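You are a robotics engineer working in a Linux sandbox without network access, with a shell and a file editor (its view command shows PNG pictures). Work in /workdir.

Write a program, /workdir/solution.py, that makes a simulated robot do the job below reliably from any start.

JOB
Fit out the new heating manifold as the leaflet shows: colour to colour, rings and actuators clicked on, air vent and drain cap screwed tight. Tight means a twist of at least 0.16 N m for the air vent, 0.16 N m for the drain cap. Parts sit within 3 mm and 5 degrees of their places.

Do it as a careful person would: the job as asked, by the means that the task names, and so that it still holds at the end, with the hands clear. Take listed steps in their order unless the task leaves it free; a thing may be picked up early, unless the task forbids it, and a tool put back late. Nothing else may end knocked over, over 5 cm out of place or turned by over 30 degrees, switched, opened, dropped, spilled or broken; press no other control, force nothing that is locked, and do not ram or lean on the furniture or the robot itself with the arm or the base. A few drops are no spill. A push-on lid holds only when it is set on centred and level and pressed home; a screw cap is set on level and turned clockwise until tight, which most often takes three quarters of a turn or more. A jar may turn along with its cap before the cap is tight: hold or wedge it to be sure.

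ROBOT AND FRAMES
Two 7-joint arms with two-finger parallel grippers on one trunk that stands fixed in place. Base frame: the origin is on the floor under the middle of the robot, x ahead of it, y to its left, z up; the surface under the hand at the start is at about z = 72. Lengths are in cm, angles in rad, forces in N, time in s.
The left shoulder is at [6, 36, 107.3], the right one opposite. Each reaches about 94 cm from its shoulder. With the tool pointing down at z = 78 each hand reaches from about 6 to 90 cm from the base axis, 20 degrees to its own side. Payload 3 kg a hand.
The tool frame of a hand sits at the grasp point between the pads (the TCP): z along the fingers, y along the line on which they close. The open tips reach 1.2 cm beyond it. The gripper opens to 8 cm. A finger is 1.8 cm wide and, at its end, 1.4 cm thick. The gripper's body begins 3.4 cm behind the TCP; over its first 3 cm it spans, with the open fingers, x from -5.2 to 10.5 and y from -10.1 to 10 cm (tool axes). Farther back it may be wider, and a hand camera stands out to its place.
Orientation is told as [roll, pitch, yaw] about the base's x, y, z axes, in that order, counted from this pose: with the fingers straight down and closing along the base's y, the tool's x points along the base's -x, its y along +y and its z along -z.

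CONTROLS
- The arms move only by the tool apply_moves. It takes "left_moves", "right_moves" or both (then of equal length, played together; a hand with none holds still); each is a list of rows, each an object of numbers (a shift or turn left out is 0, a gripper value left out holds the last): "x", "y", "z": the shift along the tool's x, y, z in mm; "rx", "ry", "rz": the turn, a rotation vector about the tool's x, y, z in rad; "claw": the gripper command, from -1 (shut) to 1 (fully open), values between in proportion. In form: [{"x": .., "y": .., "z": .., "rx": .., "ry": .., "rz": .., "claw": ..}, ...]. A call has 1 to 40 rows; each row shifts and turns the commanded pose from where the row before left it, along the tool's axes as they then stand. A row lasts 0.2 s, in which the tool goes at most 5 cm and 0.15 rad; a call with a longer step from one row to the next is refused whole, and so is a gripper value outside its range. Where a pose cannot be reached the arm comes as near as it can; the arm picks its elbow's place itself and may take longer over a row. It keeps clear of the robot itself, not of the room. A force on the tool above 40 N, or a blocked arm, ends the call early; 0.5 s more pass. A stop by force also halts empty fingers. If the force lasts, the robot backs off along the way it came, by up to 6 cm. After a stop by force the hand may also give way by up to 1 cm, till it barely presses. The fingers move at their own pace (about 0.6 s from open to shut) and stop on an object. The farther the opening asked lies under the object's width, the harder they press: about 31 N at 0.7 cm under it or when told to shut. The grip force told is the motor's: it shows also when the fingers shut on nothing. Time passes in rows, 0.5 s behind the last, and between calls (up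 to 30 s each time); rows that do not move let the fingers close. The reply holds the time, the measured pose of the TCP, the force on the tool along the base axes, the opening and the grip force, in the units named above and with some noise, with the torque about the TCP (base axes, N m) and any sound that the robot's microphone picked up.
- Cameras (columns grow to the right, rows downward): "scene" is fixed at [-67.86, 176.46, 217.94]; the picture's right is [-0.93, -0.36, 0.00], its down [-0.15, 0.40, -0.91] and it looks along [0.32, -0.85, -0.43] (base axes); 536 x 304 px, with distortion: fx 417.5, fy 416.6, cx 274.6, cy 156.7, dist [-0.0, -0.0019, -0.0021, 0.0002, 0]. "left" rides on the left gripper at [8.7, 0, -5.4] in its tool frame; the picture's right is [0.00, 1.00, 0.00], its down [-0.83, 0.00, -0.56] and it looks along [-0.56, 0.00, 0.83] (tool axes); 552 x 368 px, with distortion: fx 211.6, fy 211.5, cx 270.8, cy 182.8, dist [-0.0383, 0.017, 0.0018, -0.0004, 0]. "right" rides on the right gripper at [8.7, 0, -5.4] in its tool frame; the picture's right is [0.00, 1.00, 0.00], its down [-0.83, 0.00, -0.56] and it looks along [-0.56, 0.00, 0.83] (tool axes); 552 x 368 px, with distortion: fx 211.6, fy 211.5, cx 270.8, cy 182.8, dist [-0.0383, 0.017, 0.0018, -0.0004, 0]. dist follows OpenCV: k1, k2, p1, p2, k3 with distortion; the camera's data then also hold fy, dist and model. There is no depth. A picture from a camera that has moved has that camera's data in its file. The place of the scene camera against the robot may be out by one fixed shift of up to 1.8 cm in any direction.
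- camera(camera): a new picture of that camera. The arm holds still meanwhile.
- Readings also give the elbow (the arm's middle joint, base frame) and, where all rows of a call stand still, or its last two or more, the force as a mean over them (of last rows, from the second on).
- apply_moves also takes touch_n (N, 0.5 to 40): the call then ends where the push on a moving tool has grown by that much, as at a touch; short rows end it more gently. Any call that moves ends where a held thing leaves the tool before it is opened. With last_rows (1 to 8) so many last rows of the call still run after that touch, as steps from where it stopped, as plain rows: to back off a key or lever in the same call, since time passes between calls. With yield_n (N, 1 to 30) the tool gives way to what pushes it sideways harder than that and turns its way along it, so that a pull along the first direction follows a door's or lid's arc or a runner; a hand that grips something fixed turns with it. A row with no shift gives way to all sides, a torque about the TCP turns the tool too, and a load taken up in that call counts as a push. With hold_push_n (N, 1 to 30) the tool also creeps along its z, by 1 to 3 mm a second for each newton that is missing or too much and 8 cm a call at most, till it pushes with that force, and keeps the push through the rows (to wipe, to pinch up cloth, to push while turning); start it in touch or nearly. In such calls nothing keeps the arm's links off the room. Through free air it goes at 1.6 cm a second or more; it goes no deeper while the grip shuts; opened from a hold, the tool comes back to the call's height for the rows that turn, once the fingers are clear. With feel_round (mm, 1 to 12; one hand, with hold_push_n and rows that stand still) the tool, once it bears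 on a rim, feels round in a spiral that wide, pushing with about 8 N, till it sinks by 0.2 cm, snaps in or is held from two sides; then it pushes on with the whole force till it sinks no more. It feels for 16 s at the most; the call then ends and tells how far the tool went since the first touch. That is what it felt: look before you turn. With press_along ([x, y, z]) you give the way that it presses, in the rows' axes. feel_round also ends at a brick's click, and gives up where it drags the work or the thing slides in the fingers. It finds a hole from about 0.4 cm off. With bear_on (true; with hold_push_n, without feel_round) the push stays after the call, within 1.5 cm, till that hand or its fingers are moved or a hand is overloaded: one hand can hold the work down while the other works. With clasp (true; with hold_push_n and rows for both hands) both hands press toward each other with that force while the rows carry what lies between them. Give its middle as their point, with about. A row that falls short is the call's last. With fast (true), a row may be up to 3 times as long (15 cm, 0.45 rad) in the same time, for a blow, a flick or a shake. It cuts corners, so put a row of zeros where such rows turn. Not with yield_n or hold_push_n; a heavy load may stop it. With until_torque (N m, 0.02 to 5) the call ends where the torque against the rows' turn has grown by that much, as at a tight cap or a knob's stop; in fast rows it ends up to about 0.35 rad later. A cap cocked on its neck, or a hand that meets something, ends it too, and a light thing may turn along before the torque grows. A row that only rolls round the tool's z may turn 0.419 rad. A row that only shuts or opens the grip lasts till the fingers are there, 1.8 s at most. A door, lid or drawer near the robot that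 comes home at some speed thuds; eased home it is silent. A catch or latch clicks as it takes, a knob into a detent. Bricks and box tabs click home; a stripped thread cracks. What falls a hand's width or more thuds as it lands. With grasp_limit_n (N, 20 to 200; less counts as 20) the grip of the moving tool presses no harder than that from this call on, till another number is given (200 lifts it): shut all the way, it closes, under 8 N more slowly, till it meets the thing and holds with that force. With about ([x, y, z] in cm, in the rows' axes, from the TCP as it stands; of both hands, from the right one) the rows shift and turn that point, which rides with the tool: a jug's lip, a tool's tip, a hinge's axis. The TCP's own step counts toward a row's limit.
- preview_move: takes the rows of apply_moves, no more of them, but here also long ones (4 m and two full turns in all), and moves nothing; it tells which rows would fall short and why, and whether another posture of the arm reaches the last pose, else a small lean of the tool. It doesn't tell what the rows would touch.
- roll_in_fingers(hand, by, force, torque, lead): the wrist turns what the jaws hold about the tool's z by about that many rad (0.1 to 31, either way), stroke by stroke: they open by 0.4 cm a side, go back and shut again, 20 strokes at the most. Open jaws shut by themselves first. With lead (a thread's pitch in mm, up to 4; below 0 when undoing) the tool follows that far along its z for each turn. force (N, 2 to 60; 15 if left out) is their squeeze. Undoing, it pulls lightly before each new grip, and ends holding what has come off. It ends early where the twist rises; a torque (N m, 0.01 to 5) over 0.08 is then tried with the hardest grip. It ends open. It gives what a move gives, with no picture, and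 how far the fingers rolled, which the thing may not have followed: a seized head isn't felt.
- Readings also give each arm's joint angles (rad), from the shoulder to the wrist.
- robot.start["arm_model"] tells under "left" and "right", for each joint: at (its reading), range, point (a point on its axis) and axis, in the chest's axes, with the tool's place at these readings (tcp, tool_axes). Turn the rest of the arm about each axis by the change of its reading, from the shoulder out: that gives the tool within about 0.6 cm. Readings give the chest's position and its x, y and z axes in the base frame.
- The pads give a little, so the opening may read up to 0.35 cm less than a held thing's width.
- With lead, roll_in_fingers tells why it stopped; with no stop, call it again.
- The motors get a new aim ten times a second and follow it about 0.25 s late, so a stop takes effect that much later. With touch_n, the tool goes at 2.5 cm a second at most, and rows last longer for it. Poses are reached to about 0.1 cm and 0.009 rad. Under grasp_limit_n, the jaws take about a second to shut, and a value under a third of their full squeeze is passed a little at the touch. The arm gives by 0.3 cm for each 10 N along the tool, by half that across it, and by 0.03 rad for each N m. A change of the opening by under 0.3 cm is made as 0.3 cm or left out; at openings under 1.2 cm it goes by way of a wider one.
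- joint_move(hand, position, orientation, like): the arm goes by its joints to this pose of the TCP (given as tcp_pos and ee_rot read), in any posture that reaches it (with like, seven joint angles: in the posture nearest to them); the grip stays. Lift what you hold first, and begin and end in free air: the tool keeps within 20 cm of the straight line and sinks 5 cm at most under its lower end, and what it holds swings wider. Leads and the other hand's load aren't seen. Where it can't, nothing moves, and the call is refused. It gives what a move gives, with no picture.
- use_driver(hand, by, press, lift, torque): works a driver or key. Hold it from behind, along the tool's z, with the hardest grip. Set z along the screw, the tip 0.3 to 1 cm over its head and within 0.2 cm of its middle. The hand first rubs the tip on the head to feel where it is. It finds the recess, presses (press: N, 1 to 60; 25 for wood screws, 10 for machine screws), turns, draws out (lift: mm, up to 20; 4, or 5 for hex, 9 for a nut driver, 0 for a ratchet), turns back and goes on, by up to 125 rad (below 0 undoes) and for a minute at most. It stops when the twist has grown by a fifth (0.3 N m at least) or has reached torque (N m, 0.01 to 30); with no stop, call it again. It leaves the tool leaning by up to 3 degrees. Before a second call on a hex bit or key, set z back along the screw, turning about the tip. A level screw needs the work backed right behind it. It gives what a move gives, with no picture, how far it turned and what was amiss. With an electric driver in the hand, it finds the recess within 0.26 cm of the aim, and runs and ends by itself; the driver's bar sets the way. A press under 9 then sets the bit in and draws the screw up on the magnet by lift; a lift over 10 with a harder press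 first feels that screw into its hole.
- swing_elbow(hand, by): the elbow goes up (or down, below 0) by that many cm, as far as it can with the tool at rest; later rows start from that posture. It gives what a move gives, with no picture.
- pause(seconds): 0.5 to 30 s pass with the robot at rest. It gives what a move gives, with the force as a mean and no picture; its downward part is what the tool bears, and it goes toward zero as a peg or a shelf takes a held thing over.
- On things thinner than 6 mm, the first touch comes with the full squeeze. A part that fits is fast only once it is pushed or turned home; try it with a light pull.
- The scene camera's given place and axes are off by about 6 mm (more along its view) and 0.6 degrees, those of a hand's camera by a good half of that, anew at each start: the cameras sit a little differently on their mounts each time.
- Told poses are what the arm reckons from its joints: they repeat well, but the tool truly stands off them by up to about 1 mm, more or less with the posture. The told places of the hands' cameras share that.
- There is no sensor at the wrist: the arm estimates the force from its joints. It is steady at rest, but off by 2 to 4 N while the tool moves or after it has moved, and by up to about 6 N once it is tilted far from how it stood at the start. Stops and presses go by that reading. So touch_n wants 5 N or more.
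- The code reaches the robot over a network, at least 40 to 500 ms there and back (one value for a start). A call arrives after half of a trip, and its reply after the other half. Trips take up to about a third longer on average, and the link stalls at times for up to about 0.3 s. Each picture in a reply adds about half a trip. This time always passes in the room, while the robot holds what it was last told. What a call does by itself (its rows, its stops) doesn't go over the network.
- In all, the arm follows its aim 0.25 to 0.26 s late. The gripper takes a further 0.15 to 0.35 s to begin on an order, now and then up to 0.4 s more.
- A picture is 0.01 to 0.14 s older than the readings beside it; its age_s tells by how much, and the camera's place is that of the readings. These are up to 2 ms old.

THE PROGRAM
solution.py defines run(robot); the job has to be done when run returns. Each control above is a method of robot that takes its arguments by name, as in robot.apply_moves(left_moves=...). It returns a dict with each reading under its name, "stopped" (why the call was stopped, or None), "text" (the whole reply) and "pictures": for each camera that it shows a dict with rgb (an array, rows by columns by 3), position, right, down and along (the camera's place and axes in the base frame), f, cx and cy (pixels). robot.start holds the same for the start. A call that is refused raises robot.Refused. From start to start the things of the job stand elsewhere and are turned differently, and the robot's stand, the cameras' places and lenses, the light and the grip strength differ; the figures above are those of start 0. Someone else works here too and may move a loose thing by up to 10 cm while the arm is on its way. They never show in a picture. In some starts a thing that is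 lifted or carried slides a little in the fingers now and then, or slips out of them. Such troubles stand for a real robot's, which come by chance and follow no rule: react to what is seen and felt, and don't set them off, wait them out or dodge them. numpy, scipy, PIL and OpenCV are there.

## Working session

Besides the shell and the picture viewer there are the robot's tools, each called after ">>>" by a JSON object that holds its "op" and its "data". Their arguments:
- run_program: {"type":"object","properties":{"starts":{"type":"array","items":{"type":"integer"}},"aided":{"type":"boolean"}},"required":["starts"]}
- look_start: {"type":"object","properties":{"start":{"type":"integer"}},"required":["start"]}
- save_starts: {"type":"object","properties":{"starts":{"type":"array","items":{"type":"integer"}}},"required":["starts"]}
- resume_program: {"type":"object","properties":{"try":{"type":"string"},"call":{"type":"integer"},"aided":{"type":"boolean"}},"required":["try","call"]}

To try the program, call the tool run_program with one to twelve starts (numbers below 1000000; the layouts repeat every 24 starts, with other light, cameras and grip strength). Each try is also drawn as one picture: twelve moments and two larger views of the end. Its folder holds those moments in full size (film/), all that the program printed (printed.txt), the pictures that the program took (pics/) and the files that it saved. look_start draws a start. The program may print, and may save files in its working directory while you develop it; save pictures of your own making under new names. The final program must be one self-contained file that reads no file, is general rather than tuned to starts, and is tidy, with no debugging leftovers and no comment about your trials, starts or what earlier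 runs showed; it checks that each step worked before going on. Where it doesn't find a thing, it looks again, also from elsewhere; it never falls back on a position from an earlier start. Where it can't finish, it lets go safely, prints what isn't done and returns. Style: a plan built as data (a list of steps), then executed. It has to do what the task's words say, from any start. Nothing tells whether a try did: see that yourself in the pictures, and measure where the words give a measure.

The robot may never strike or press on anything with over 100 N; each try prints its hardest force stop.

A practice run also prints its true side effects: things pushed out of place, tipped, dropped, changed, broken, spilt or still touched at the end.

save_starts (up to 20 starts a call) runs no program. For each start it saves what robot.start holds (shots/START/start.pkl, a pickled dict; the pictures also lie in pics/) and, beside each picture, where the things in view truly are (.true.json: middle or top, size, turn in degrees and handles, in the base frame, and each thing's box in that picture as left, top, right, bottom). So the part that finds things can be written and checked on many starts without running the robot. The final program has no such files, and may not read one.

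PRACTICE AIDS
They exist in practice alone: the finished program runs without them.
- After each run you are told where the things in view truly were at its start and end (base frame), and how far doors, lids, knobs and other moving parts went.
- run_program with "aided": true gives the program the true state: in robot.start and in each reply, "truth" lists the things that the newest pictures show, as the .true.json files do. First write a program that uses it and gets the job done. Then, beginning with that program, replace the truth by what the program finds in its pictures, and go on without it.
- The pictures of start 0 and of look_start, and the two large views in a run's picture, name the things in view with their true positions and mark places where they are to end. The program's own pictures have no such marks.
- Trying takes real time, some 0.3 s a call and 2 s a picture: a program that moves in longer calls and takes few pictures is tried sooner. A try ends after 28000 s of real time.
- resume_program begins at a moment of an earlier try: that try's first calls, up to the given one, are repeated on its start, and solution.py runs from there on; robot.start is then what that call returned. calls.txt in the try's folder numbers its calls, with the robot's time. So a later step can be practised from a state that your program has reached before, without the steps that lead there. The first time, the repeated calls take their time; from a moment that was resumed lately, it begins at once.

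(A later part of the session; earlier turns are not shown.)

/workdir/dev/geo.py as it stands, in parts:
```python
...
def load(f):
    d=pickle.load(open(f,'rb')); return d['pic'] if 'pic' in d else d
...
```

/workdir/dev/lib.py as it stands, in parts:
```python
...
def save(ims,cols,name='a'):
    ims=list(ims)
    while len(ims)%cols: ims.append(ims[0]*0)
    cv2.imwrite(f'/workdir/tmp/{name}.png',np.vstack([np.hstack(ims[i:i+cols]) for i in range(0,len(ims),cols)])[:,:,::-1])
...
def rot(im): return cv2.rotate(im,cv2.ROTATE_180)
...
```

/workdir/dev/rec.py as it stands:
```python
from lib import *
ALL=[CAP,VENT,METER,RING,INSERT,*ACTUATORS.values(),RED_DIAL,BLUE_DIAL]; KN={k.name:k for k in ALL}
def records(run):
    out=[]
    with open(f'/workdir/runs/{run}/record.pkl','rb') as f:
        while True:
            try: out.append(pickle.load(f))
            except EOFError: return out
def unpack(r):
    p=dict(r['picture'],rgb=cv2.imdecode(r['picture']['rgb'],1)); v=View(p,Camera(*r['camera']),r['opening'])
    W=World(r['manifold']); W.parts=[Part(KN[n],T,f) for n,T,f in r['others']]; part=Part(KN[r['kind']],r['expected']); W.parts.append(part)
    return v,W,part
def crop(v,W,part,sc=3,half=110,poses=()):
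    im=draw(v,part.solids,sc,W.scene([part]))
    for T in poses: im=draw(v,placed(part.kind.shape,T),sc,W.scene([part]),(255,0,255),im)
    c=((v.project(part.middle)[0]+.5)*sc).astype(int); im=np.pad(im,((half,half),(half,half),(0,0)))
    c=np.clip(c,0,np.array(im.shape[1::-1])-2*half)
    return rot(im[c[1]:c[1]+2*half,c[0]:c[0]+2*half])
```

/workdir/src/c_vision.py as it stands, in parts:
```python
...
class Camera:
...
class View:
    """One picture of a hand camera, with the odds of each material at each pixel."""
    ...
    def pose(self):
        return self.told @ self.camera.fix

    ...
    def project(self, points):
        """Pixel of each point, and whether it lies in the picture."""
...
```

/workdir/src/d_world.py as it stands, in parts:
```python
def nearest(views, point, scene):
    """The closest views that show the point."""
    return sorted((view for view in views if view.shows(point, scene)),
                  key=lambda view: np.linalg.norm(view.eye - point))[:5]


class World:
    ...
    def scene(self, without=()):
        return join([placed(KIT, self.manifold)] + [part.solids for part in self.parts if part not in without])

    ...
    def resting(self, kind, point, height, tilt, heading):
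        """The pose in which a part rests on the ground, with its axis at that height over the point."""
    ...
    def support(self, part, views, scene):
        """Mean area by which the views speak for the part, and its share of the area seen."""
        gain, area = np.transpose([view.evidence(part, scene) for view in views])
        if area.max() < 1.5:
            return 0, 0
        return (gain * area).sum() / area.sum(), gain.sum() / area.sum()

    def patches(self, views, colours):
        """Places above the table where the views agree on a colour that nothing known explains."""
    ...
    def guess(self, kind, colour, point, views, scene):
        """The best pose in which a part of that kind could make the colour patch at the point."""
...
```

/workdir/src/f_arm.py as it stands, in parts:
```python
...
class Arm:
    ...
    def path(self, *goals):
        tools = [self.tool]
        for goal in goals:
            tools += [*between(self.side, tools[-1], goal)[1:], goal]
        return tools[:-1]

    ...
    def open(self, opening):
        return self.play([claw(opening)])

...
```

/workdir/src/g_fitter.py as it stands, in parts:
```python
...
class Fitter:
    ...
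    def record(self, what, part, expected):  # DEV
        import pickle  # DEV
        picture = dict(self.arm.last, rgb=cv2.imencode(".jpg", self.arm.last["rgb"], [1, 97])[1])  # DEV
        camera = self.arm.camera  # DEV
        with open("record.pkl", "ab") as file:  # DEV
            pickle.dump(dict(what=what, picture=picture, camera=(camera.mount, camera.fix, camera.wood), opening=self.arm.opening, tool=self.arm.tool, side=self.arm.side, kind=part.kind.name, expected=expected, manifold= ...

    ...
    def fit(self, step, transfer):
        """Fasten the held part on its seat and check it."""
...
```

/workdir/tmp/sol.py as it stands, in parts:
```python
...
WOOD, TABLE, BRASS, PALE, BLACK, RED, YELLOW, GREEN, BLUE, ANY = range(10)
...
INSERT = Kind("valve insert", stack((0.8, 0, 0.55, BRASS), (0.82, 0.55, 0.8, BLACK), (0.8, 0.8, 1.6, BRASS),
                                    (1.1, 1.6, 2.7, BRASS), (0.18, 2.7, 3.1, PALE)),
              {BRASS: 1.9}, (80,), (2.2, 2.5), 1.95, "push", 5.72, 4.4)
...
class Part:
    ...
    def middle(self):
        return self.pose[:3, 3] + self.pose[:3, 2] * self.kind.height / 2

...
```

View /workdir/runs/019_start28/film.png

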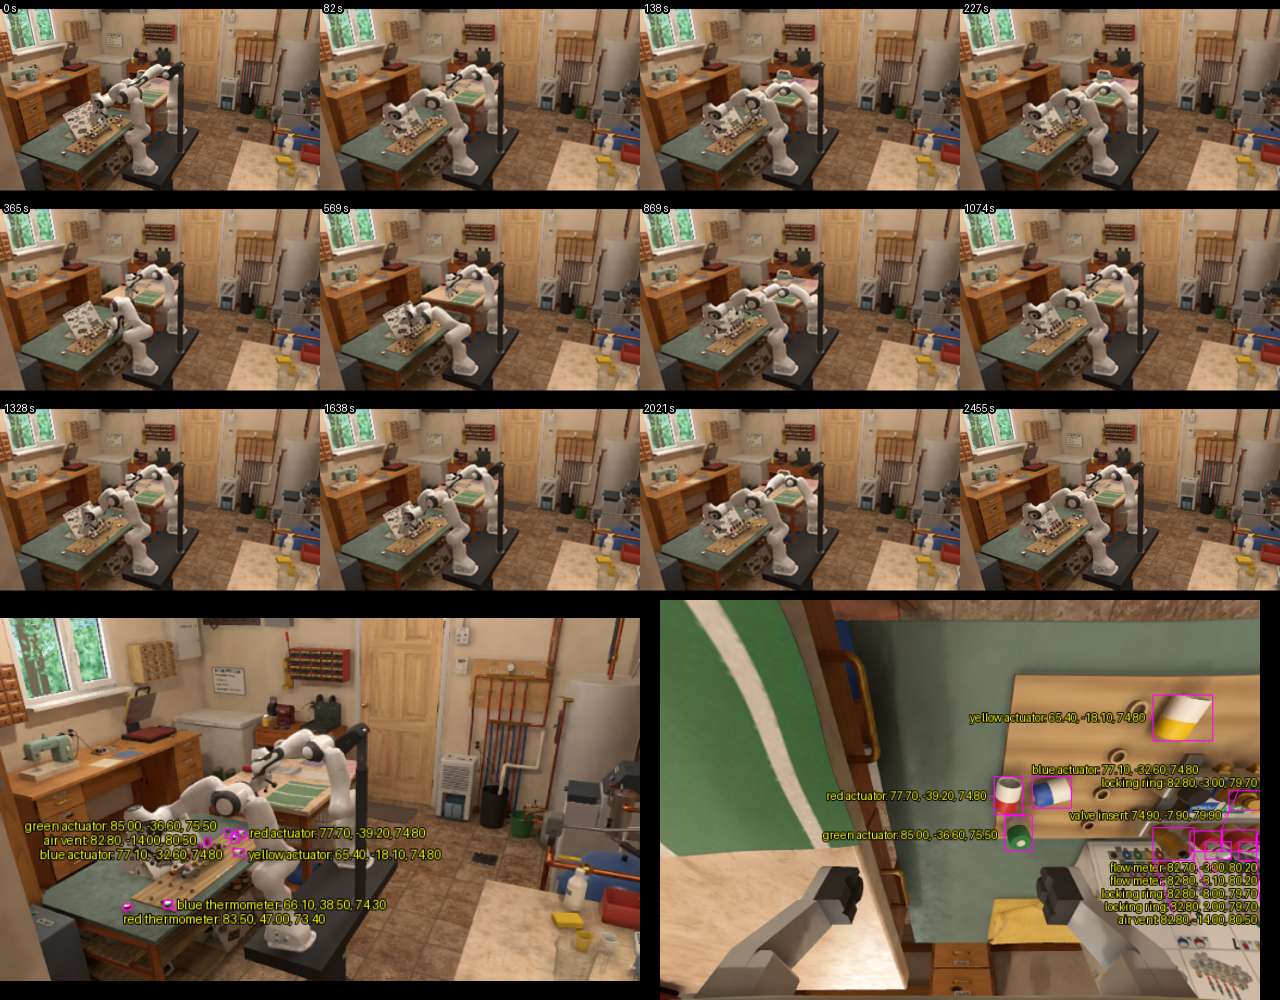

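```bash
cd /workdir; export OMP_NUM_THREADS=1; cat dev/t7.py; cat > dev/t11.py <<'E'
from rec import *
run=sys.argv[1]; R=records(run); a,b=int(sys.argv[2]),int(sys.argv[3]) if len(sys.argv)>3 else None
ims=[]
for i,r in list(enumerate(R))[a:b]:
    v,W,p=unpack(r)
    sc=5
    raw=cv2.resize(v.rgb.clip(0,255).astype('u1'),None,fx=sc,fy=sc,interpolation=cv2.INTER_CUBIC)
    c=((v.project(p.middle)[0]+.5)*sc).astype(int); h=130
    im=crop(v,W,p,sc,h)
    raw=np.pad(raw,((h,h),(h,h),(0,0))); c=np.clip(c,0,np.array(raw.shape[1::-1])-2*h); raw=rot(raw[c[1]:c[1]+2*h,c[0]:c[0]+2*h])
    im=np.vstack([raw,im]).copy(); cv2.putText(im,f"{i} {r['what']}",(3,14),0,.5,(255,255,255),1); ims.append(im)
save(ims,6)
print(len(R))
E
python dev/t11.py 019_start28 -12
```

```text
from rec import *
ims=[]
for run,n in [('015_start25',27),('015_start4',19),('015_start4',24),('015_start9',52),('015_start9',58),('015_start12',35),('015_start16',51),('015_start16',72)]:
    r=records(run)[n]; v,W,part=unpack(r); e=part.pose
    sh=W.track(part,v,(0.12,0.12,0.4,0.05,0.05,0.05)); T=part.pose; part.pose=e
    print(run,n,r['what'],r['kind'],round(sh,2)); ims.append(crop(v,W,part,3,160,[T]))
save(ims,4)
64
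```

View /workdir/tmp/a.png

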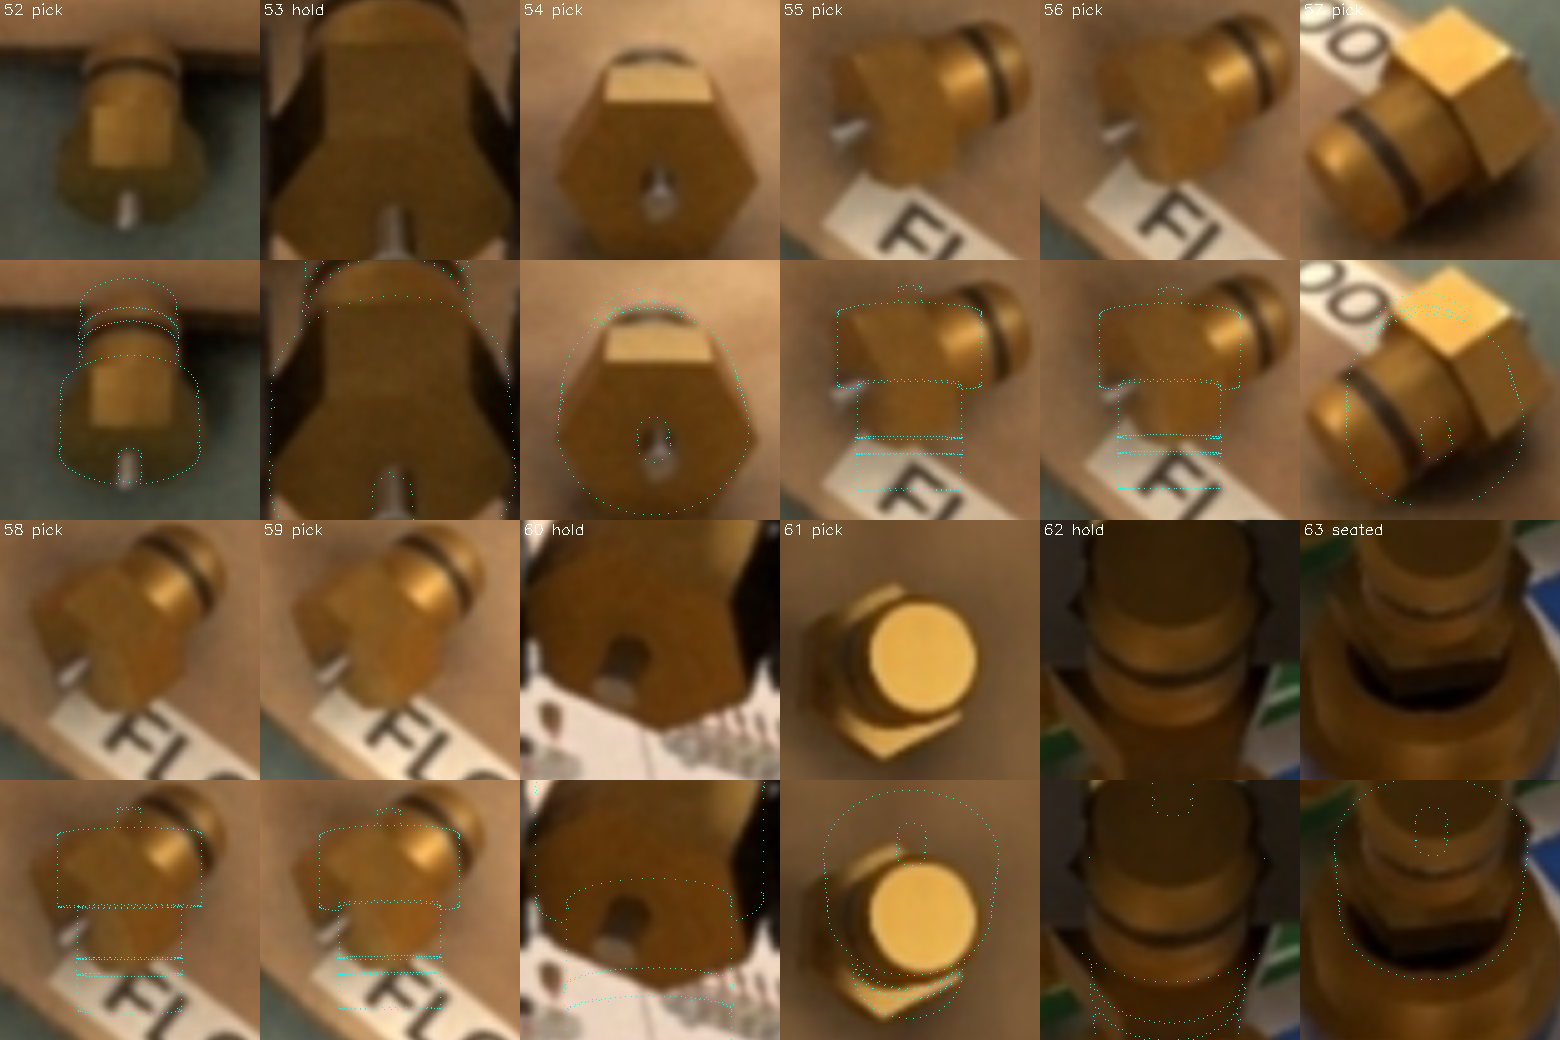

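```bash
cd /workdir; head -8 runs/019_start32/printed.txt | cut -c1-200; grep -n "!!" runs/019_start32/log.txt | head -5 | cut -c1-200; n=$(grep -n "not home" runs/019_start32/log.txt | head -1 | cut -d: -f1); sed -n "$((n-45)),$((n+6))p" runs/019_start32/log.txt | cut -c1-220
```

```text
locking ring: it is not home yet
locking ring: no locking ring can be taken
locking ring: no locking ring can be taken
locking ring: no locking ring can be taken
locking ring: no locking ring can be taken
locking ring: no locking ring can be taken
locking ring: no locking ring can be taken
locking ring: no locking ring can be taken
151:   !! locking ring it is not home yet [ 82.79 -13.05  85.35] calls 508
154:   !! locking ring no locking ring can be taken [83.97 40.08 91.94] calls 569
157:   !! locking ring no locking ring can be taken [ 83.93 -39.97  92.02] calls 628
160:   !! locking ring no locking ring can be taken [83.96 40.05 92.11] calls 687
163:   !! locking ring no locking ring can be taken [ 84.02 -39.98  92.02] calls 746
   manifold [0.03 0.02 0.  ]
   touch 6.16 [0.02 0.01] F [-0.5  0.6  5. ] 
   press 5.97 load [-3.4  0.5 15.4] sent [-0.2   0.07 -1.25] snap 
   seated 0.81 proud -0.03
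   >> locking ring left [82.62 23.86 73.7 ] set down [63.33  5.66 72.91] 3.77 lean 7.5 7.5 calls 372
   pick 0.73 shift [ 0.01 -0.07  0.  ] tilt [0. 0. 0.] q [ 0.25  1.02 -0.16  1.21  0.29  0.84 -0.81]
   grip 2.88 of 2.8 off [ 0.    0.01 -0.04] F [-0.1  0.3  1.2]
   hold 0.84 shift [0.06 0.03 0.04] tilt [0. 0.] q [ 0.56  0.64 -0.08  1.91  0.25  0.5  -0.76]
   down [-0.06 -0.03  0.03]  F [-0.2 -0.3  3.8]
   >> locking ring right [63.27  5.64 73.71] fit [82.8  -2.91 78.91] 1.44 lean 15.0 15.0 calls 389
   pick 0.82 shift [-0.46 -0.23  0.  ] tilt [0. 0. 0.] q [ 0.39  0.77  0.24  1.75 -0.17  0.41 -0.27]
   >> locking ring right [62.82  5.41 73.71] fit [82.8  -2.91 78.91] 1.44 lean 15.0 15.0 calls 395
   pick 0.85 shift [ 0.   -0.02  0.  ] tilt [0. 0. 0.] q [ 0.38  0.76  0.25  1.78 -0.16  0.38 -0.27]
   grip 2.82 of 2.8 off [ 0.07 -0.01 -0.1 ] F [-0.8  0.6 -1.2]
   hold 0.89 shift [-0.04  0.04  0.1 ] tilt [0. 0.] q [ 0.28  1.12  0.21  0.93 -0.11  0.86 -0.38]
   manifold [ 0.02 -0.05  0.  ]
   touch 6.16 [-0.02  0.04] F [-1.2 -1.   0. ] 
   press 5.98 load [-4.9 -1.5 20.2] sent [-0.26 -0.1  -1.5 ] snap 
   seated 0.86 proud -0.05
   >> locking ring left [74.61 20.43 73.7 ] set down [63.33  5.61 72.9 ] 3.66 lean 7.5 7.5 calls 424
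   pick 0.78 shift [0. 0. 0.] tilt [0. 0. 0.] q [ 0.46  0.79 -0.25  1.67  0.27  0.58  0.01]
   grip 2.78 of 2.8 off [ 0.   -0.02  0.04] F [ 0.1 -0.3  0.9]
   hold 0.87 shift [ 0.07  0.05 -0.01] tilt [0. 0.] q [ 0.45  0.64  0.03  1.91  0.12  0.48 -0.68]
   down [-0.03  0.02  0.04]  F [0.2 0.  1.8]
   >> locking ring right [63.3   5.63 73.7 ] fit [82.78 -7.98 78.9 ] 0.79 lean 15.0 15.0 calls 439
   pick 0.86 shift [-0.08 -0.02  0.  ] tilt [0. 0. 0.] q [ 0.4   0.77  0.23  1.74 -0.17  0.4  -0.24]
   grip 2.84 of 2.8 off [0.   0.06 0.02] F [-1.1  1.1 -0.9]
   hold 0.89 shift [-0.06 -0.01 -0.01] tilt [0. 0.] q [ 0.13  1.06  0.32  1.05 -0.12  0.86 -0.72]
   manifold [-0.02  0.01  0.  ]
   touch 6.13 [0.01 0.02] F [-0.7  0.5  0.2] 
   press 5.96 load [-2.3 -0.3 18.4] sent [-0.25 -0.08 -1.5 ] snap 
   seated 0.88 proud -0.04
   >> locking ring left [88.56 19.45 73.7 ] set down [63.25 -6.39 72.9 ] 4.04 lean 22.5 22.5 calls 467
   pick 0.79 shift [-0.1  -0.04  0.  ] tilt [0. 0. 0.] q [ 0.37  1.18 -0.25  1.01  0.05  0.62  0.5 ]
   grip 2.82 of 2.8 off [ 0.02 -0.01  0.02] F [0.2 0.5 1. ]
   hold 0.84 shift [0.02 0.03 0.02] tilt [0.   0.01] q [ 0.33  0.77  0.3   1.82 -0.08  0.23 -0.45]
   down [ 0.06 -0.02 -0.01]  F [2.2 0.3 3.2]
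   >> locking ring right [63.31 -6.41 73.7 ] fit [ 82.72 -12.98  78.9 ] 0.1 lean 7.5 7.5 calls 483
   pick 0.88 shift [-0.04  0.    0.  ] tilt [0. 0. 0.] q [ 0.18  0.66  0.29  1.92 -0.2   0.48 -0.44]
   grip 2.84 of 2.8 off [0.04 0.05 0.02] F [-1.6  0.   0.2]
   hold 0.92 shift [-0.06  0.01 -0.04] tilt [0. 0.] q [ 0.15  1.04  0.21  1.05 -0.14  0.96 -0.46]
   manifold [ 0.01 -0.03  0.  ]
   touch 6.25 [0.06 0.04] F [-1.3  0.2 -1.4] 
   press 5.82 load [-0.5  0.   3. ] sent [-0.34 -0.12 -1.75]  stopped in row 1 (right hand): the force on the tool passed its limit at 42 N (the readings are from after the stop); the commanded pose is now the measured o
   seated 0.89 proud 0.03
   !! locking ring it is not home yet [ 82.79 -13.05  85.35] calls 508
   survey [78.78 -5.45 72.9 ] missing ['locking ring']
   survey [78.78 -5.45 72.9 ] missing ['locking ring']
   !! locking ring no locking ring can be taken [83.97 40.08 91.94] calls 569
   survey [78.78 -5.45 72.9 ] missing ['locking ring']
   survey [78.78 -5.45 72.9 ] missing ['locking ring']
   !! locking ring no locking ring can be taken [ 83.93 -39.97  92.02] calls 628
```

```bash
cd /workdir; head -8 runs/019_start35/printed.txt | cut -c1-200; n=$(grep -n "slipped" runs/019_start35/log.txt | head -1 | cut -d: -f1); sed -n "1,$((n+8))p" runs/019_start35/log.txt | cut -c1-220
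```

```text
air vent: the part slipped out of the fingers
air vent: no air vent can be taken
air vent: no air vent can be taken
air vent: no air vent can be taken
air vent: no air vent can be taken
air vent: no air vent can be taken
air vent: no air vent can be taken
air vent: no air vent can be taken
   survey [78.82 -0.49 72.89] missing []
     new blue actuator [ 70.62 -39.35  74.77] 90.0 [18.56  0.91]
     new green actuator [ 84.5  -28.28  74.77] 90.0 [17.31  0.84]
     new red actuator [ 78.23 -36.63  75.49] 0.0 [15.44  0.8 ]
     new yellow actuator [ 64.77 -29.96  74.77] 90.0 [15.07  0.75]
     new air vent [ 83.96 -33.9   74.37] 90.0 [10.13  0.81]
     new red thermometer [82.76 44.38 73.39] 0.0 [8.31 0.75]
     new blue thermometer [77.4  34.61 74.29] 0.0 [8.13 0.72]
     new locking ring [71.38 29.67 73.69] 0.0 [6.19 0.81]
     new locking ring [78.36 26.16 73.69] 0.0 [6.23 0.8 ]
     new locking ring [83.3  26.31 73.69] 0.0 [6.22 0.79]
     new locking ring [66.45 29.95 73.69] 0.0 [5.82 0.8 ]
     new drain cap [ 73.27 -29.21  73.79] 0.0 [4.67 0.64]
     new flow meter [ 78.33 -25.34  75.74] 0.0 [4.23 0.67]
     new flow meter [ 66.82 -16.12  75.74] 0.0 [4.02 0.68]
     new flow meter [ 71.45 -23.02  75.74] 0.0 [3.68 0.67]
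     new flow meter [ 67.75 -24.71  75.74] 0.0 [3.68 0.6 ]
     new valve insert [70.62 24.81 74.44] 0.0 [3.26 0.6 ]
     new valve insert [92.21 28.61 73.07] 80.0 [3.14 0.55]
     new valve insert [62.39 28.81 74.44] 0.0 [2.92 0.53]
     new valve insert [91.46 25.54 73.54] 0.0 [2.71 0.46]
   >> drain cap right [ 73.27 -29.21  73.79] fit [ 74.85 -14.    77.94] 0.13 lean 0.26 0.26 calls 30
   pick 0.8 shift [-0.08  0.    0.  ] tilt [0. 0. 0.] q [-0.07  0.75  0.19  1.68 -0.2   0.73 -1.19]
   grip 2.65 of 2.68 off [ 0.01 -0.03 -0.02] F [ 1.9 -0.9 -1.4]
   hold 0.96 shift [-0.04  0.    0.  ] tilt [0. 0.] q [ 0.05  0.9   0.34  1.42 -0.35  0.88 -1.61]
   manifold [-0.03  0.    0.  ]
   touch 5.52 [ 0.04 -0.06] F [ 0.  -0.9 -1.7] 
   stroke 0 -0.06 T 0.01 open -0.02 twist 0.03 F [-1.2 -2.1  0.7] [ 1.6 -1.9  0.5] False 
   stroke 1 -0.15 T 0.01 open -0.03 twist 0.04 F [ 3.1  3.1 -1.2] [ 1.   0.  -0.6] False 
   stroke 2 -0.17 T 0.05 open -0.11 twist 0.16 F [-2.  -0.7 -2.5] [ 0.5  0.  -3.4] False 
   stroke 3 -0.29 T 0.08 open 0.07 twist 0.01 F [-1.4 -1.   1. ] [3.1 0.5 0.7] False 
   stroke 4 -0.27 T 0.0 open -0.07 twist 0.07 F [-1.4 -2.  -0.9] [ 3.1 -1.6 -1.8] False 
   stroke 5 -0.33 T 0.01 open 0.03 twist -0.02 F [ 1.5  1.7 -0.9] [ 1.5  1.2 -1.2] False 
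   stroke 6 -0.44 T -0.11 open -0.11 twist 0.0 F [-3.  -0.2 -2. ] [ 1.  0. -2.] False 
   stroke 7 -0.47 T 0.15 open -0.02 twist 0.17 F [ 2.8 -1.1 -3.6] [ 2.5 -0.8 -3. ] False 
   stroke 8 -0.56 T -0.01 open -0.11 twist 0.1 F [ 2.8  0.1 -1. ] [ 3.1 -0.7 -1. ] True 
   stroke 9 -0.53 T -0.26 open -0.1 twist -0.16 F [ 3.   2.5 -0.7] [ 1.1  0.7 -0.3] True 
   stroke 10 -0.59 T -0.15 open 0.02 twist -0.17 F [-1.5 -3.1 -1.9] [ 1.9 -1.8 -2.2] True 
   seated 0.89 proud -0.06
   >> air vent right [ 83.96 -33.9   74.37] set down [65.25 15.14 74.38] 7.54 lean 0.26 0.26 calls 118
   pick 0.9 shift [-0.03  0.33  0.  ] tilt [0.01 0.06 0.  ] q [-0.09  1.12  0.22  0.99 -0.23  1.04 -1.24]
   grip 5.21 of 5.1 off [ 0.04 -0.07 -0.07] F [ 1.8 -1.2 -2.8]
   hold 0.86 shift [-0.02  0.05  0.15] tilt [-0.01  0.01] q [ 0.78  0.98 -0.1   1.21  0.11  0.95  1.52]
   down [-0.01  0.07  0.07]  F [ 2.7 -1.6  1.6]
   >> air vent left [63.31 13.54 74.38] set down [63.33  5.97 72.9 ] 5.2 lean 45.0 45.0 calls 133
   pick 0.92 shift [ 0.13 -0.37  0.  ] tilt [0.   0.01 0.  ] q [ 0.5   0.6   0.02  2.01 -1.35  0.76 -0.78]
   grip 3.0 of 3.0 off [-0.03 -0.08  0.01] F [-0.2 -0.6  1.9]
   !! air vent the part slipped out of the fingers [62.52 12.34 83.54] calls 146
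   survey [78.84 -0.51 72.9 ] missing ['air vent']
   survey [78.84 -0.51 72.9 ] missing ['air vent']
   !! air vent no air vent can be taken [ 83.9  -40.02  92.01] calls 208
   survey [78.84 -0.51 72.9 ] missing ['air vent']
   survey [78.84 -0.51 72.9 ] missing ['air vent']
   !! air vent no air vent can be taken [84.02 40.04 91.96] calls 267
   survey [78.84 -0.51 72.9 ] missing ['air vent']
   survey [78.84 -0.51 72.9 ] missing ['air vent']
```

```bash
cd /workdir; for r in runs/01[5-9]*; do f=$r/log.txt; [ -f $f ] || f=$r/printed.txt; echo "== $r  carries: $(grep -c 'grip ' $f)"; grep -n -B4 -A3 "!!.*slipped" $f | grep ">>\|slipped\|new" | cut -c1-150; done; ls runs/019_start28/pics | tail -4; head -c 700 runs/019_start28/pics/003_right.json
```

```text
== runs/015_start12  carries: 26
== runs/015_start16  carries: 29
== runs/015_start25  carries: 13
== runs/015_start4  carries: 18
== runs/015_start7  carries: 17
== runs/015_start9  carries: 29
== runs/016_start4  carries: 0
== runs/017_start0  carries: 39
233-   >> valve insert left [67.65 17.58 74.45] fit [74.89  2.14 77.3 ] 0.3 lean 0.26 0.26 calls 1049
236:   !! valve insert the part slipped out of the fingers [67.59 17.72 82.59] calls 1060
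238-     new valve insert [69.94 16.32 73.97] 80.0 [3.45 0.6 ]
239-   >> valve insert left [76.12 25.64 74.45] fit [74.89  2.14 77.3 ] 0.3 lean 0.26 0.26 calls 1092
268-   >> valve insert left [63.28 -0.18 73.97] set down [63.22 -6.22 72.89] 4.66 lean 27.5 52.5 calls 1201
271:   !! valve insert the part slipped out of the fingers [62.78 -2.85 82.26] calls 1209
273-     new valve insert [63.07  3.66 73.97] 80.0 [3.16 0.58]
274-   >> valve insert right [63.07  3.66 73.97] set down [ 64.52 -11.63  73.7 ] 7.61 lean 10.0 10.0 calls 1240
313-   >> green actuator right [ 84.96 -41.54  75.49] fit [74.76 -7.87 77.99] 0.1 lean 7.5 7.5 calls 1373
316:   !! green actuator the part slipped out of the fingers [ 78.8  -21.24  88.39] calls 1381
318-     new green actuator [ 83.48 -24.31  74.77] 90.0 [16.98  0.81]
319-   >> green actuator right [ 83.48 -24.31  74.77] set down [65.56  7.34 74.77] 4.33 lean 0.26 0.26 calls 1412
== runs/017_start25  carries: 12
== runs/017_start7  carries: 25
== runs/018_start0  carries: 4
== runs/018_start25  carries: 4
== runs/019_start27  carries: 23
== runs/019_start28  carries: 25
150-   >> valve insert left [66.66 23.17 74.45] fit [74.87  7.01 77.34] 0.3 lean 0.26 0.26 calls 536
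153:   !! valve insert the part slipped out of the fingers [70.51 15.5  82.69] calls 547
155-     new valve insert [68.19 21.56 74.01] 80.0 [3.66 0.64]
156-   >> valve insert left [76.42 23.77 74.49] fit [74.87  7.01 77.34] 0.3 lean 0.26 0.26 calls 579
190-   >> valve insert left [64.79  5.98 74.02] set down [63.38 11.99 72.94] 4.66 lean 27.5 52.5 calls 699
193:   !! valve insert the part slipped out of the fingers [63.72  6.53 82.39] calls 709
195-     new valve insert [62.84  6.11 73.65] 75.18 [2.4  0.42]
196-   >> valve insert left [62.84  6.11 73.65] set down [63.38 11.99 72.94] 5.91 lean 22.69 52.5 calls 741
== runs/019_start29  carries: 28
150-   >> valve insert left [86.33 24.65 74.45] fit [74.73 -3.05 77.35] 1.09 lean 15.0 15.0 calls 527
153:   !! valve insert the part slipped out of the fingers [86.12 24.69 84.98] calls 535
155-     new valve insert [87.82 27.14 74.02] 80.0 [3.41 0.61]
156-   >> valve insert left [88.91 31.24 74.5 ] fit [74.73 -3.05 77.35] 1.76 lean 22.5 22.5 calls 567
== runs/019_start30  carries: 27
47-   >> air vent left [63.97 15.54 74.38] set down [63.28 15.55 72.9 ] 5.87 lean 44.98 45.0 calls 168
50:   !! air vent the part slipped out of the fingers [63.03 15.51 83.49] calls 179
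52-     new air vent [69.   14.89 74.38] 90.0 [11.18  0.87]
146-   >> valve insert left [65.81 31.73 74.45] fit [74.8  11.92 77.29] 0.3 lean 0.26 0.26 calls 568
149:   !! valve insert the part slipped out of the fingers [65.75 31.82 82.72] calls 578
151-     new blue thermometer [71.46 41.63 74.29] 0.0 [8.34 0.76]
152-     new valve insert [67.82 30.39 73.97] 80.0 [3.3  0.58]
== runs/019_start32  carries: 15
== runs/019_start35  carries: 3
45-   >> air vent left [63.31 13.54 74.38] set down [63.33  5.97 72.9 ] 5.2 lean 45.0 45.0 calls 133
48:   !! air vent the part slipped out of the fingers [62.52 12.34 83.54] calls 146
981_right.json
981_right.png
991_right.json
991_right.png
{"position": [57.26, -5.93, 97.49], "right": [0.0002, 1.0, -0.0032], "down": [0.8268, 0.0017, 0.5625], "along": [0.5625, -0.0028, -0.8268], "f": 211.6, "cx": 270.8, "cy": 182.8, "fy": 211.5, "dist": [-0.0383, 0.017, 0.0018, -0.0004, 0], "model": "radial", "age_s": 0.034}
```

```bash
cd /workdir; for r in runs/015*; do echo "== $r"; grep -n -B4 -A3 "slipped" $r/printed.txt | grep ">>\|slipped\|new" | cut -c1-150; done; cat src/a_solids.py | head -60
```

```text
== runs/015_start12
== runs/015_start16
121-   >> locking ring right [63.36 -0.34 73.71] seat 0.12 lean 7.5 7.5
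124:locking ring: the part slipped out of the fingers
126-   >> locking ring right [62.79 -1.22 73.71] seat 0.13 lean 7.5 7.5
== runs/015_start25
== runs/015_start4
67:flow meter: the part slipped out of the fingers
70-   >> flow meter right [ 71.26 -31.94  75.76] seat 1.26 lean 22.5 22.5
== runs/015_start7
== runs/015_start9
import math
from dataclasses import dataclass, field, replace
from functools import lru_cache

import cv2
import numpy as np
from scipy import ndimage
from scipy.spatial.transform import Rotation

# ---------------------------------------------------------------- solids

WOOD, TABLE, BRASS, PALE, BLACK, RED, YELLOW, GREEN, BLUE, ANY = range(10)
SOLID = np.dtype([("at", float, 3), ("axes", float, (3, 3)), ("half", float, 3),
                  ("round", bool), ("colour", int)])
UP = np.array([0.0, 0.0, 1.0])


def first(items):
    return items[0]


def unit(v):
    return v / np.linalg.norm(v, axis=-1, keepdims=True)


def turn(vector):
    return Rotation.from_rotvec(vector).as_matrix()


def turn_vector(matrix):
    return Rotation.from_matrix(matrix).as_rotvec()


def pose(at=(0, 0, 0), axes=np.eye(3)):
    matrix = np.eye(4)
    matrix[:3, :3], matrix[:3, 3] = axes, at
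    return matrix


def box(x, y, z, colour):
    """A box between the (low, high) bounds on each axis."""
    low, high = np.transpose([x, y, z])
    return np.array([((low + high) / 2, np.eye(3), abs(high - low) / 2, False, colour)], SOLID)


def stack(*drums, at=(0, 0, 0)):
    """Upright cylinders (radius, bottom, top, colour) on one axis."""
    return np.array([(np.add(at, (0, 0, (low + high) / 2)), np.eye(3),
                      (radius, radius, (high - low) / 2), True, colour)
                     for radius, low, high, colour in drums], SOLID)


def join(groups):
    return np.concatenate([np.zeros(0, SOLID), *groups])


def placed(solids, where):
    moved = solids.copy()
    moved["at"] = solids["at"] @ where[:3, :3].T + where[:3, 3]
    moved["axes"] = where[:3, :3] @ solids["axes"]
```

```bash
cd /workdir; sed -n 484,512p runs/019_start32/calls.txt; grep -h "press" runs/01[79]*/log.txt | cut -c1-110 | awk '{print}' | sort -k2,2n | awk 'NR%3==0' | head -70
```

```text
484 810.8 s apply_moves
485 810.9 s preview_move
486 810.9 s preview_move
487 816.1 s apply_moves
488 816.9 s apply_moves
489 816.9 s camera
490 820.4 s apply_moves
491 821.6 s apply_moves
492 825.8 s apply_moves
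493 826.7 s apply_moves
494 826.8 s camera
495 827.9 s apply_moves
496 828.7 s apply_moves
497 829.5 s apply_moves
498 834.8 s apply_moves
499 835.6 s apply_moves
500 836.4 s apply_moves
501 837.1 s apply_moves
502 837.9 s apply_moves
503 838.7 s apply_moves
504 839.5 s apply_moves
505 840.6 s apply_moves
506 841.8 s apply_moves
507 844.5 s apply_moves
508 844.6 s camera
509 847.7 s apply_moves
510 848.9 s apply_moves
511 848.9 s camera
512 851.5 s apply_moves
   press 4.21 load [-0.8 -1.4 19.1] sent [-0.26 -0.15 -2.25]  
   press 4.28 load [-1.1 -1.8 18.6] sent [-0.3  -0.07 -2.  ]  
   press 4.3 load [-3.7 -1.7 18.9] sent [-0.27 -0.13 -1.5 ]  
   press 4.33 load [-4.1 -1.5 20. ] sent [-0.25 -0.1  -1.5 ]  
   press 4.34 load [-0.3  0.6 20.6] sent [-0.24 -0.13 -1.75]  
   press 4.35 load [-3.2 -2.  19. ] sent [-0.25 -0.11 -1.5 ]  
   press 4.36 load [-0.1  0.1 20.8] sent [-0.38  0.13 -2.25]  
   press 4.37 load [-2.3 -0.2 21.8] sent [-0.28  0.11 -1.5 ]  
   press 4.37 load [-2.6 -1.4 19. ] sent [-0.26 -0.09 -1.5 ]  
   press 4.38 load [ 1.8 -0.3 18.4] sent [-0.27  0.15 -2.25]  
   press 4.38 load [-1.3  1.2 21.1] sent [-0.28  0.14 -2.25]  
   press 4.38 load [-3.3 -0.1 19.1] sent [-0.33 -0.13 -1.5 ]  
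   press 4.39 load [-3.1 -1.9 23. ] sent [-0.37 -0.15 -1.75]  
   press 4.4 load [-0.2 -0.1 20.1] sent [-0.25  0.12 -2.25]  
   press 4.41 load [-1.9 -1.3 18.7] sent [-0.25 -0.11 -1.5 ]  
   press 4.42 load [-1.1 -0.9 21.9] sent [-0.25  0.04 -1.5 ]  
   press 4.44 load [-4.3  0.1 21.8] sent [-0.27  0.06 -1.5 ]  
   press 4.48 load [-2.5 -0.8 19.8] sent [-0.31 -0.05 -1.5 ]  
   press 4.49 load [-2.7  0.4 27.7] sent [-0.37  0.13 -1.75]  
   press 4.5 load [-0.2  1.  20.3] sent [-0.38  0.17 -2.  ]  
   press 4.5 load [-1.8  1.2 28.9] sent [-0.47  0.18 -2.75]  
   press 4.74 load [-1.5 -2.1 26.8] sent [-0.4 -0.2 -2.5] snap 
   press 5.02 load [-2.2 -0.6 16.8] sent [-0.22 -0.08 -1.25] snap 
   press 5.03 load [-5.4 -0.4 20.9] sent [-0.28 -0.03 -1.5 ] snap 
   press 5.05 load [-4.1 -1.4 13.1] sent [-0.14 -0.06 -1.  ] snap 
   press 5.08 load [-4.  -0.9 17. ] sent [-0.2  -0.07 -1.5 ] snap 
   press 5.09 load [-3.9 -0.2 18.3] sent [-0.23 -0.06 -1.25] snap 
   press 5.13 load [-1.   2.7 19.1] sent [-0.25  0.12 -1.5 ] snap 
   press 5.81 load [-0.2  1.5 17.6] sent [-0.24 -0.08 -1.5 ] snap 
   press 5.92 load [-3.5  0.8 19.6] sent [-0.31  0.11 -1.75] snap 
   press 5.97 load [-3.3 -0.9 19.6] sent [-0.29 -0.1  -1.5 ] snap 
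   press 5.97 load [-6.  -1.7 15.9] sent [-0.22 -0.08 -1.25] snap 
   press 5.99 load [-0.2  1.5 19.9] sent [-0.22 -0.06 -1.75] snap 
   press 5.99 load [-2.2 -0.6 15.5] sent [-0.23 -0.1  -1.25] snap 
   press 6.0 load [-1.7 -1.7 18.6] sent [-0.21 -0.11 -1.5 ] snap 
   press 6.02 load [-2.1 -2.  11.4] sent [-0.15 -0.05 -1.  ] snap 
   press 6.04 load [ 0.7  0.1 13.5] sent [-0.2   0.05 -1.25] snap 
   press 6.04 load [-5.8 -1.5 21.9] sent [-0.31 -0.11 -1.75] snap 
   press 6.09 load [-3.9  2.8 20.3] sent [-0.3   0.14 -1.5 ] snap 
```

```bash
cd /workdir; cp solution.py tmp/solution_v3dev.py; cp -r src tmp/src_v3; cat > solution.py <<'E'
import numpy as np
def run(robot):
    r=robot.start
    print(r["right_tcp_pos"], r["right_ft_force"], r["right_ee_rot"])
    for i in range(9):
        r=robot.apply_moves(right_moves=[{"z":2.5,"x":0.0}])
        print(i, r["right_tcp_pos"], r["right_ft_force"], r["right_torque"], r["right_gripper_width"], r.get("heard"), r["stopped"])
        if r["stopped"]: print(r["text"]); break
        if r.get("heard"): break
    robot.camera(camera="right")
E
```

```text
(no output)
```

>>> {"op": "resume_program", "data": {"try": "019_start32", "call": 502}}

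```text
start 32: the program ran to its end; ended at 844 s after 8 calls; force stops 1, the hardest at 40 N; side effects: hm base is still touched; hm ring is still touched; picture: runs/020_start32/film.png
truly, at the start (base frame, cm): valve insert middle [64.6, 18.0, 74.4], turned -90.0 degrees; flow meter middle [60.9, -5.0, 75.7], turned 14.0 degrees; valve insert middle [82.7, 16.7, 74.4], turned -109.0 degrees; flow meter middle [71.4, -28.0, 75.7], turned -90.0 degrees; valve insert middle [77.7, 26.7, 74.4], turned -27.0 degrees; flow meter middle [78.2, -28.0, 75.7], turned -90.0 degrees; valve insert middle [91.4, 27.2, 73.5], turned -123.0 degrees; flow meter middle [85.0, -28.0, 75.7], turned -90.0 degrees; blue thermometer middle [65.9, 13.0, 74.3], turned -128.0 degrees; red thermometer middle [79.8, 40.1, 73.4], turned 28.0 degrees; red actuator middle [78.2, -41.6, 75.5], turned -90.0 degrees; locking ring middle [64.6, 24.8, 73.7], turned -90.0 degrees; yellow actuator middle [65.3, -36.3, 74.8], turned 41.0 degrees; locking ring middle [74.6, 20.3, 73.7], turned 34.0 degrees; green actuator middle [85.0, -41.6, 75.5], turned -90.0 degrees; locking ring middle [82.6, 23.7, 73.7], turned 73.0 degrees
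truly, at the end (base frame, cm): valve insert middle [64.6, 18.0, 74.4], turned -90.0 degrees; flow meter middle [82.9, 2.0, 80.2], turned 46.0 degrees; valve insert middle [82.7, 16.7, 74.4], turned -109.0 degrees; flow meter middle [82.8, -8.0, 80.2], turned -72.0 degrees; valve insert middle [77.7, 26.7, 74.4], turned -27.0 degrees; flow meter middle [82.8, -13.1, 80.2], turned -98.0 degrees; valve insert middle [91.4, 27.2, 73.5], turned -123.0 degrees; flow meter middle [82.8, -3.0, 80.2], turned -106.0 degrees; blue thermometer middle [65.9, 13.0, 74.3], turned -128.0 degrees; red thermometer middle [79.8, 40.1, 73.4], turned 28.0 degrees; locking ring middle [82.8, 2.0, 79.7], turned -89.0 degrees; yellow actuator middle [65.1, -36.0, 74.8], turned 123.0 degrees; locking ring middle [82.8, -8.0, 79.7], turned -14.0 degrees; locking ring middle [82.8, -3.0, 79.7], turned 46.0 degrees; locking ring middle [82.8, -13.0, 79.8], turned -173.0 degrees; air vent middle [82.7, -19.0, 80.5], turned 152.0 degrees
[82.83, -13.04, 80.54] [-4.3, -0.3, 10.6] [0.0, -0.125, 0.787]
0 [82.85, -13.03, 80.54] [-6.8, -2.4, 14.2] [0.2, -0.17, -0.07] 2.84 None None
1 [82.85, -12.95, 80.25] [-5.5, -1.9, 15.5] [0.2, -0.02, -0.07] 2.8 None None
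2 [82.85, -12.95, 80.25] [-8.8, -3.2, 20.3] [0.19, 0.05, -0.09] 2.8 None None
3 [82.85, -12.95, 80.24] [-10.4, -3.9, 23.3] [0.16, 0.09, -0.07] 2.8 None None
4 [82.86, -12.95, 80.24] [-14.1, -4.8, 28.6] [0.14, 0.14, -0.06] 2.8 None None
5 [82.86, -12.95, 80.24] [-15.2, -5.1, 31.0] [0.13, 0.18, -0.08] 2.8 None None
6 [82.88, -12.93, 80.26] [-4.5, -0.2, 3.0] [0.14, -0.02, -0.07] 2.8 None stopped in row 1 (right hand): the force on the tool passed its limit at 40 N (the readings are from after the stop); the commanded pose is now the measured one
t: 843.5
left_tcp_pos: [65.75, 47.91, 100.32]
left_ee_rot: [0.005, -0.003, 0.0]
left_ft_force: [0.0, -0.2, 1.2]
left_torque: [0.16, -0.11, 0.01]
left_gripper_width: 4.02
left_finger_force: 0.0
left_joint angles: [-0.194, 0.248, -0.002, 1.925, -0.003, 0.965, -0.194]
left_elbow: [21.4, 38.99, 135.92]
right_tcp_pos: [82.88, -12.93, 80.26]
right_ee_rot: [0.0, -0.122, 0.785]
right_ft_force: [-4.5, -0.2, 3.0]
right_torque: [0.14, -0.02, -0.07]
right_gripper_width: 2.8
right_finger_force: 23.6
right_joint angles: [0.171, 1.161, 0.195, 0.963, -0.147, 0.925, -0.461]
right_elbow: [37.5, -28.9, 112.5]
right joints allow a turn about the tool's z of: [2.793, -3.316]
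chest position: [-0.02, -0.01, 107.31]
chest axes: [[1.0, 0.0, 0.0002], [0.0, 1.0, 0.0], [-0.0002, 0.0, 1.0]]
head pan, tilt: [-0.091, 0.759]
stops so far: 1, the hardest at 40 N
stopped in row 1 (right hand): the force on the tool passed its limit at 40 N (the readings are from after the stop); the commanded pose is now the measured one
```

```bash
cd /workdir; export OMP_NUM_THREADS=1; cp tmp/solution_v3dev.py solution.py
cat >> dev/rec.py <<'E'
import json,os
def pics(run,a,b):
    """Views of the pictures taken in calls a..b, with the cameras as calibrated in the record."""
    cams={}
    for r in records(run): cams[r['side']]=Camera(*r['camera'])
    out=[]
    for f in sorted(glob.glob(f'/workdir/runs/{run}/pics/*.png'),key=lambda f:int(os.path.basename(f).split('_')[0])):
        n,side=os.path.basename(f)[:-4].split('_')[:2]
        if a<=int(n)<=b and side in cams:
            p=json.load(open(f[:-4]+'.json')); p['rgb']=cv2.imread(f)[:,:,::-1].copy(); v=View(p,cams[side],8); v.n=int(n); out.append(v)
    return out
E
cat > dev/t12.py <<'E'
from rec import *
run='019_start28'; R=records(run); v,W,p=unpack(R[55]); V=pics(run,710,741); print([x.n for x in V])
W.parts.remove(p); scene=W.scene()
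t=time.time()
for colour,point in W.patches(V,[BRASS]):
    near=nearest(V,point,scene); print(point,[x.n for x in near])
    g=W.guess(INSERT,colour,point,near,scene)
    if g: print('  ',g.middle.round(2),g.pose[:3,2].round(2),W.support(g,near,scene))
    if np.linalg.norm(point-p.middle)<3:
        ims=[]
        for h in np.arange(0,2*np.pi,np.pi/6):
            q=Part(INSERT,W.resting(INSERT,point,1.9,np.radians(80),h)); s0=W.support(q,near[:3],scene)
            gain,q=W.fit(q,near,scene); print('   h',round(np.degrees(h)),np.round(s0,2),round(gain,2),q.middle.round(2),q.pose[:3,2].round(2))
        save([crop(x,W,g,5,130) for x in near],5)
print(time.time()-t)
E
python dev/t12.py
```

```text
[715, 732, 738]
[90.43408153 26.38706461 73.34044833] [738, 732]
   [90.6  26.42 72.99] [ 0.98 -0.05  0.18] (np.float64(3.105351167275233), np.float64(0.543126106262207))
[77.34049425  2.437996   77.44044833] [732, 715]
0.5800025463104248
```

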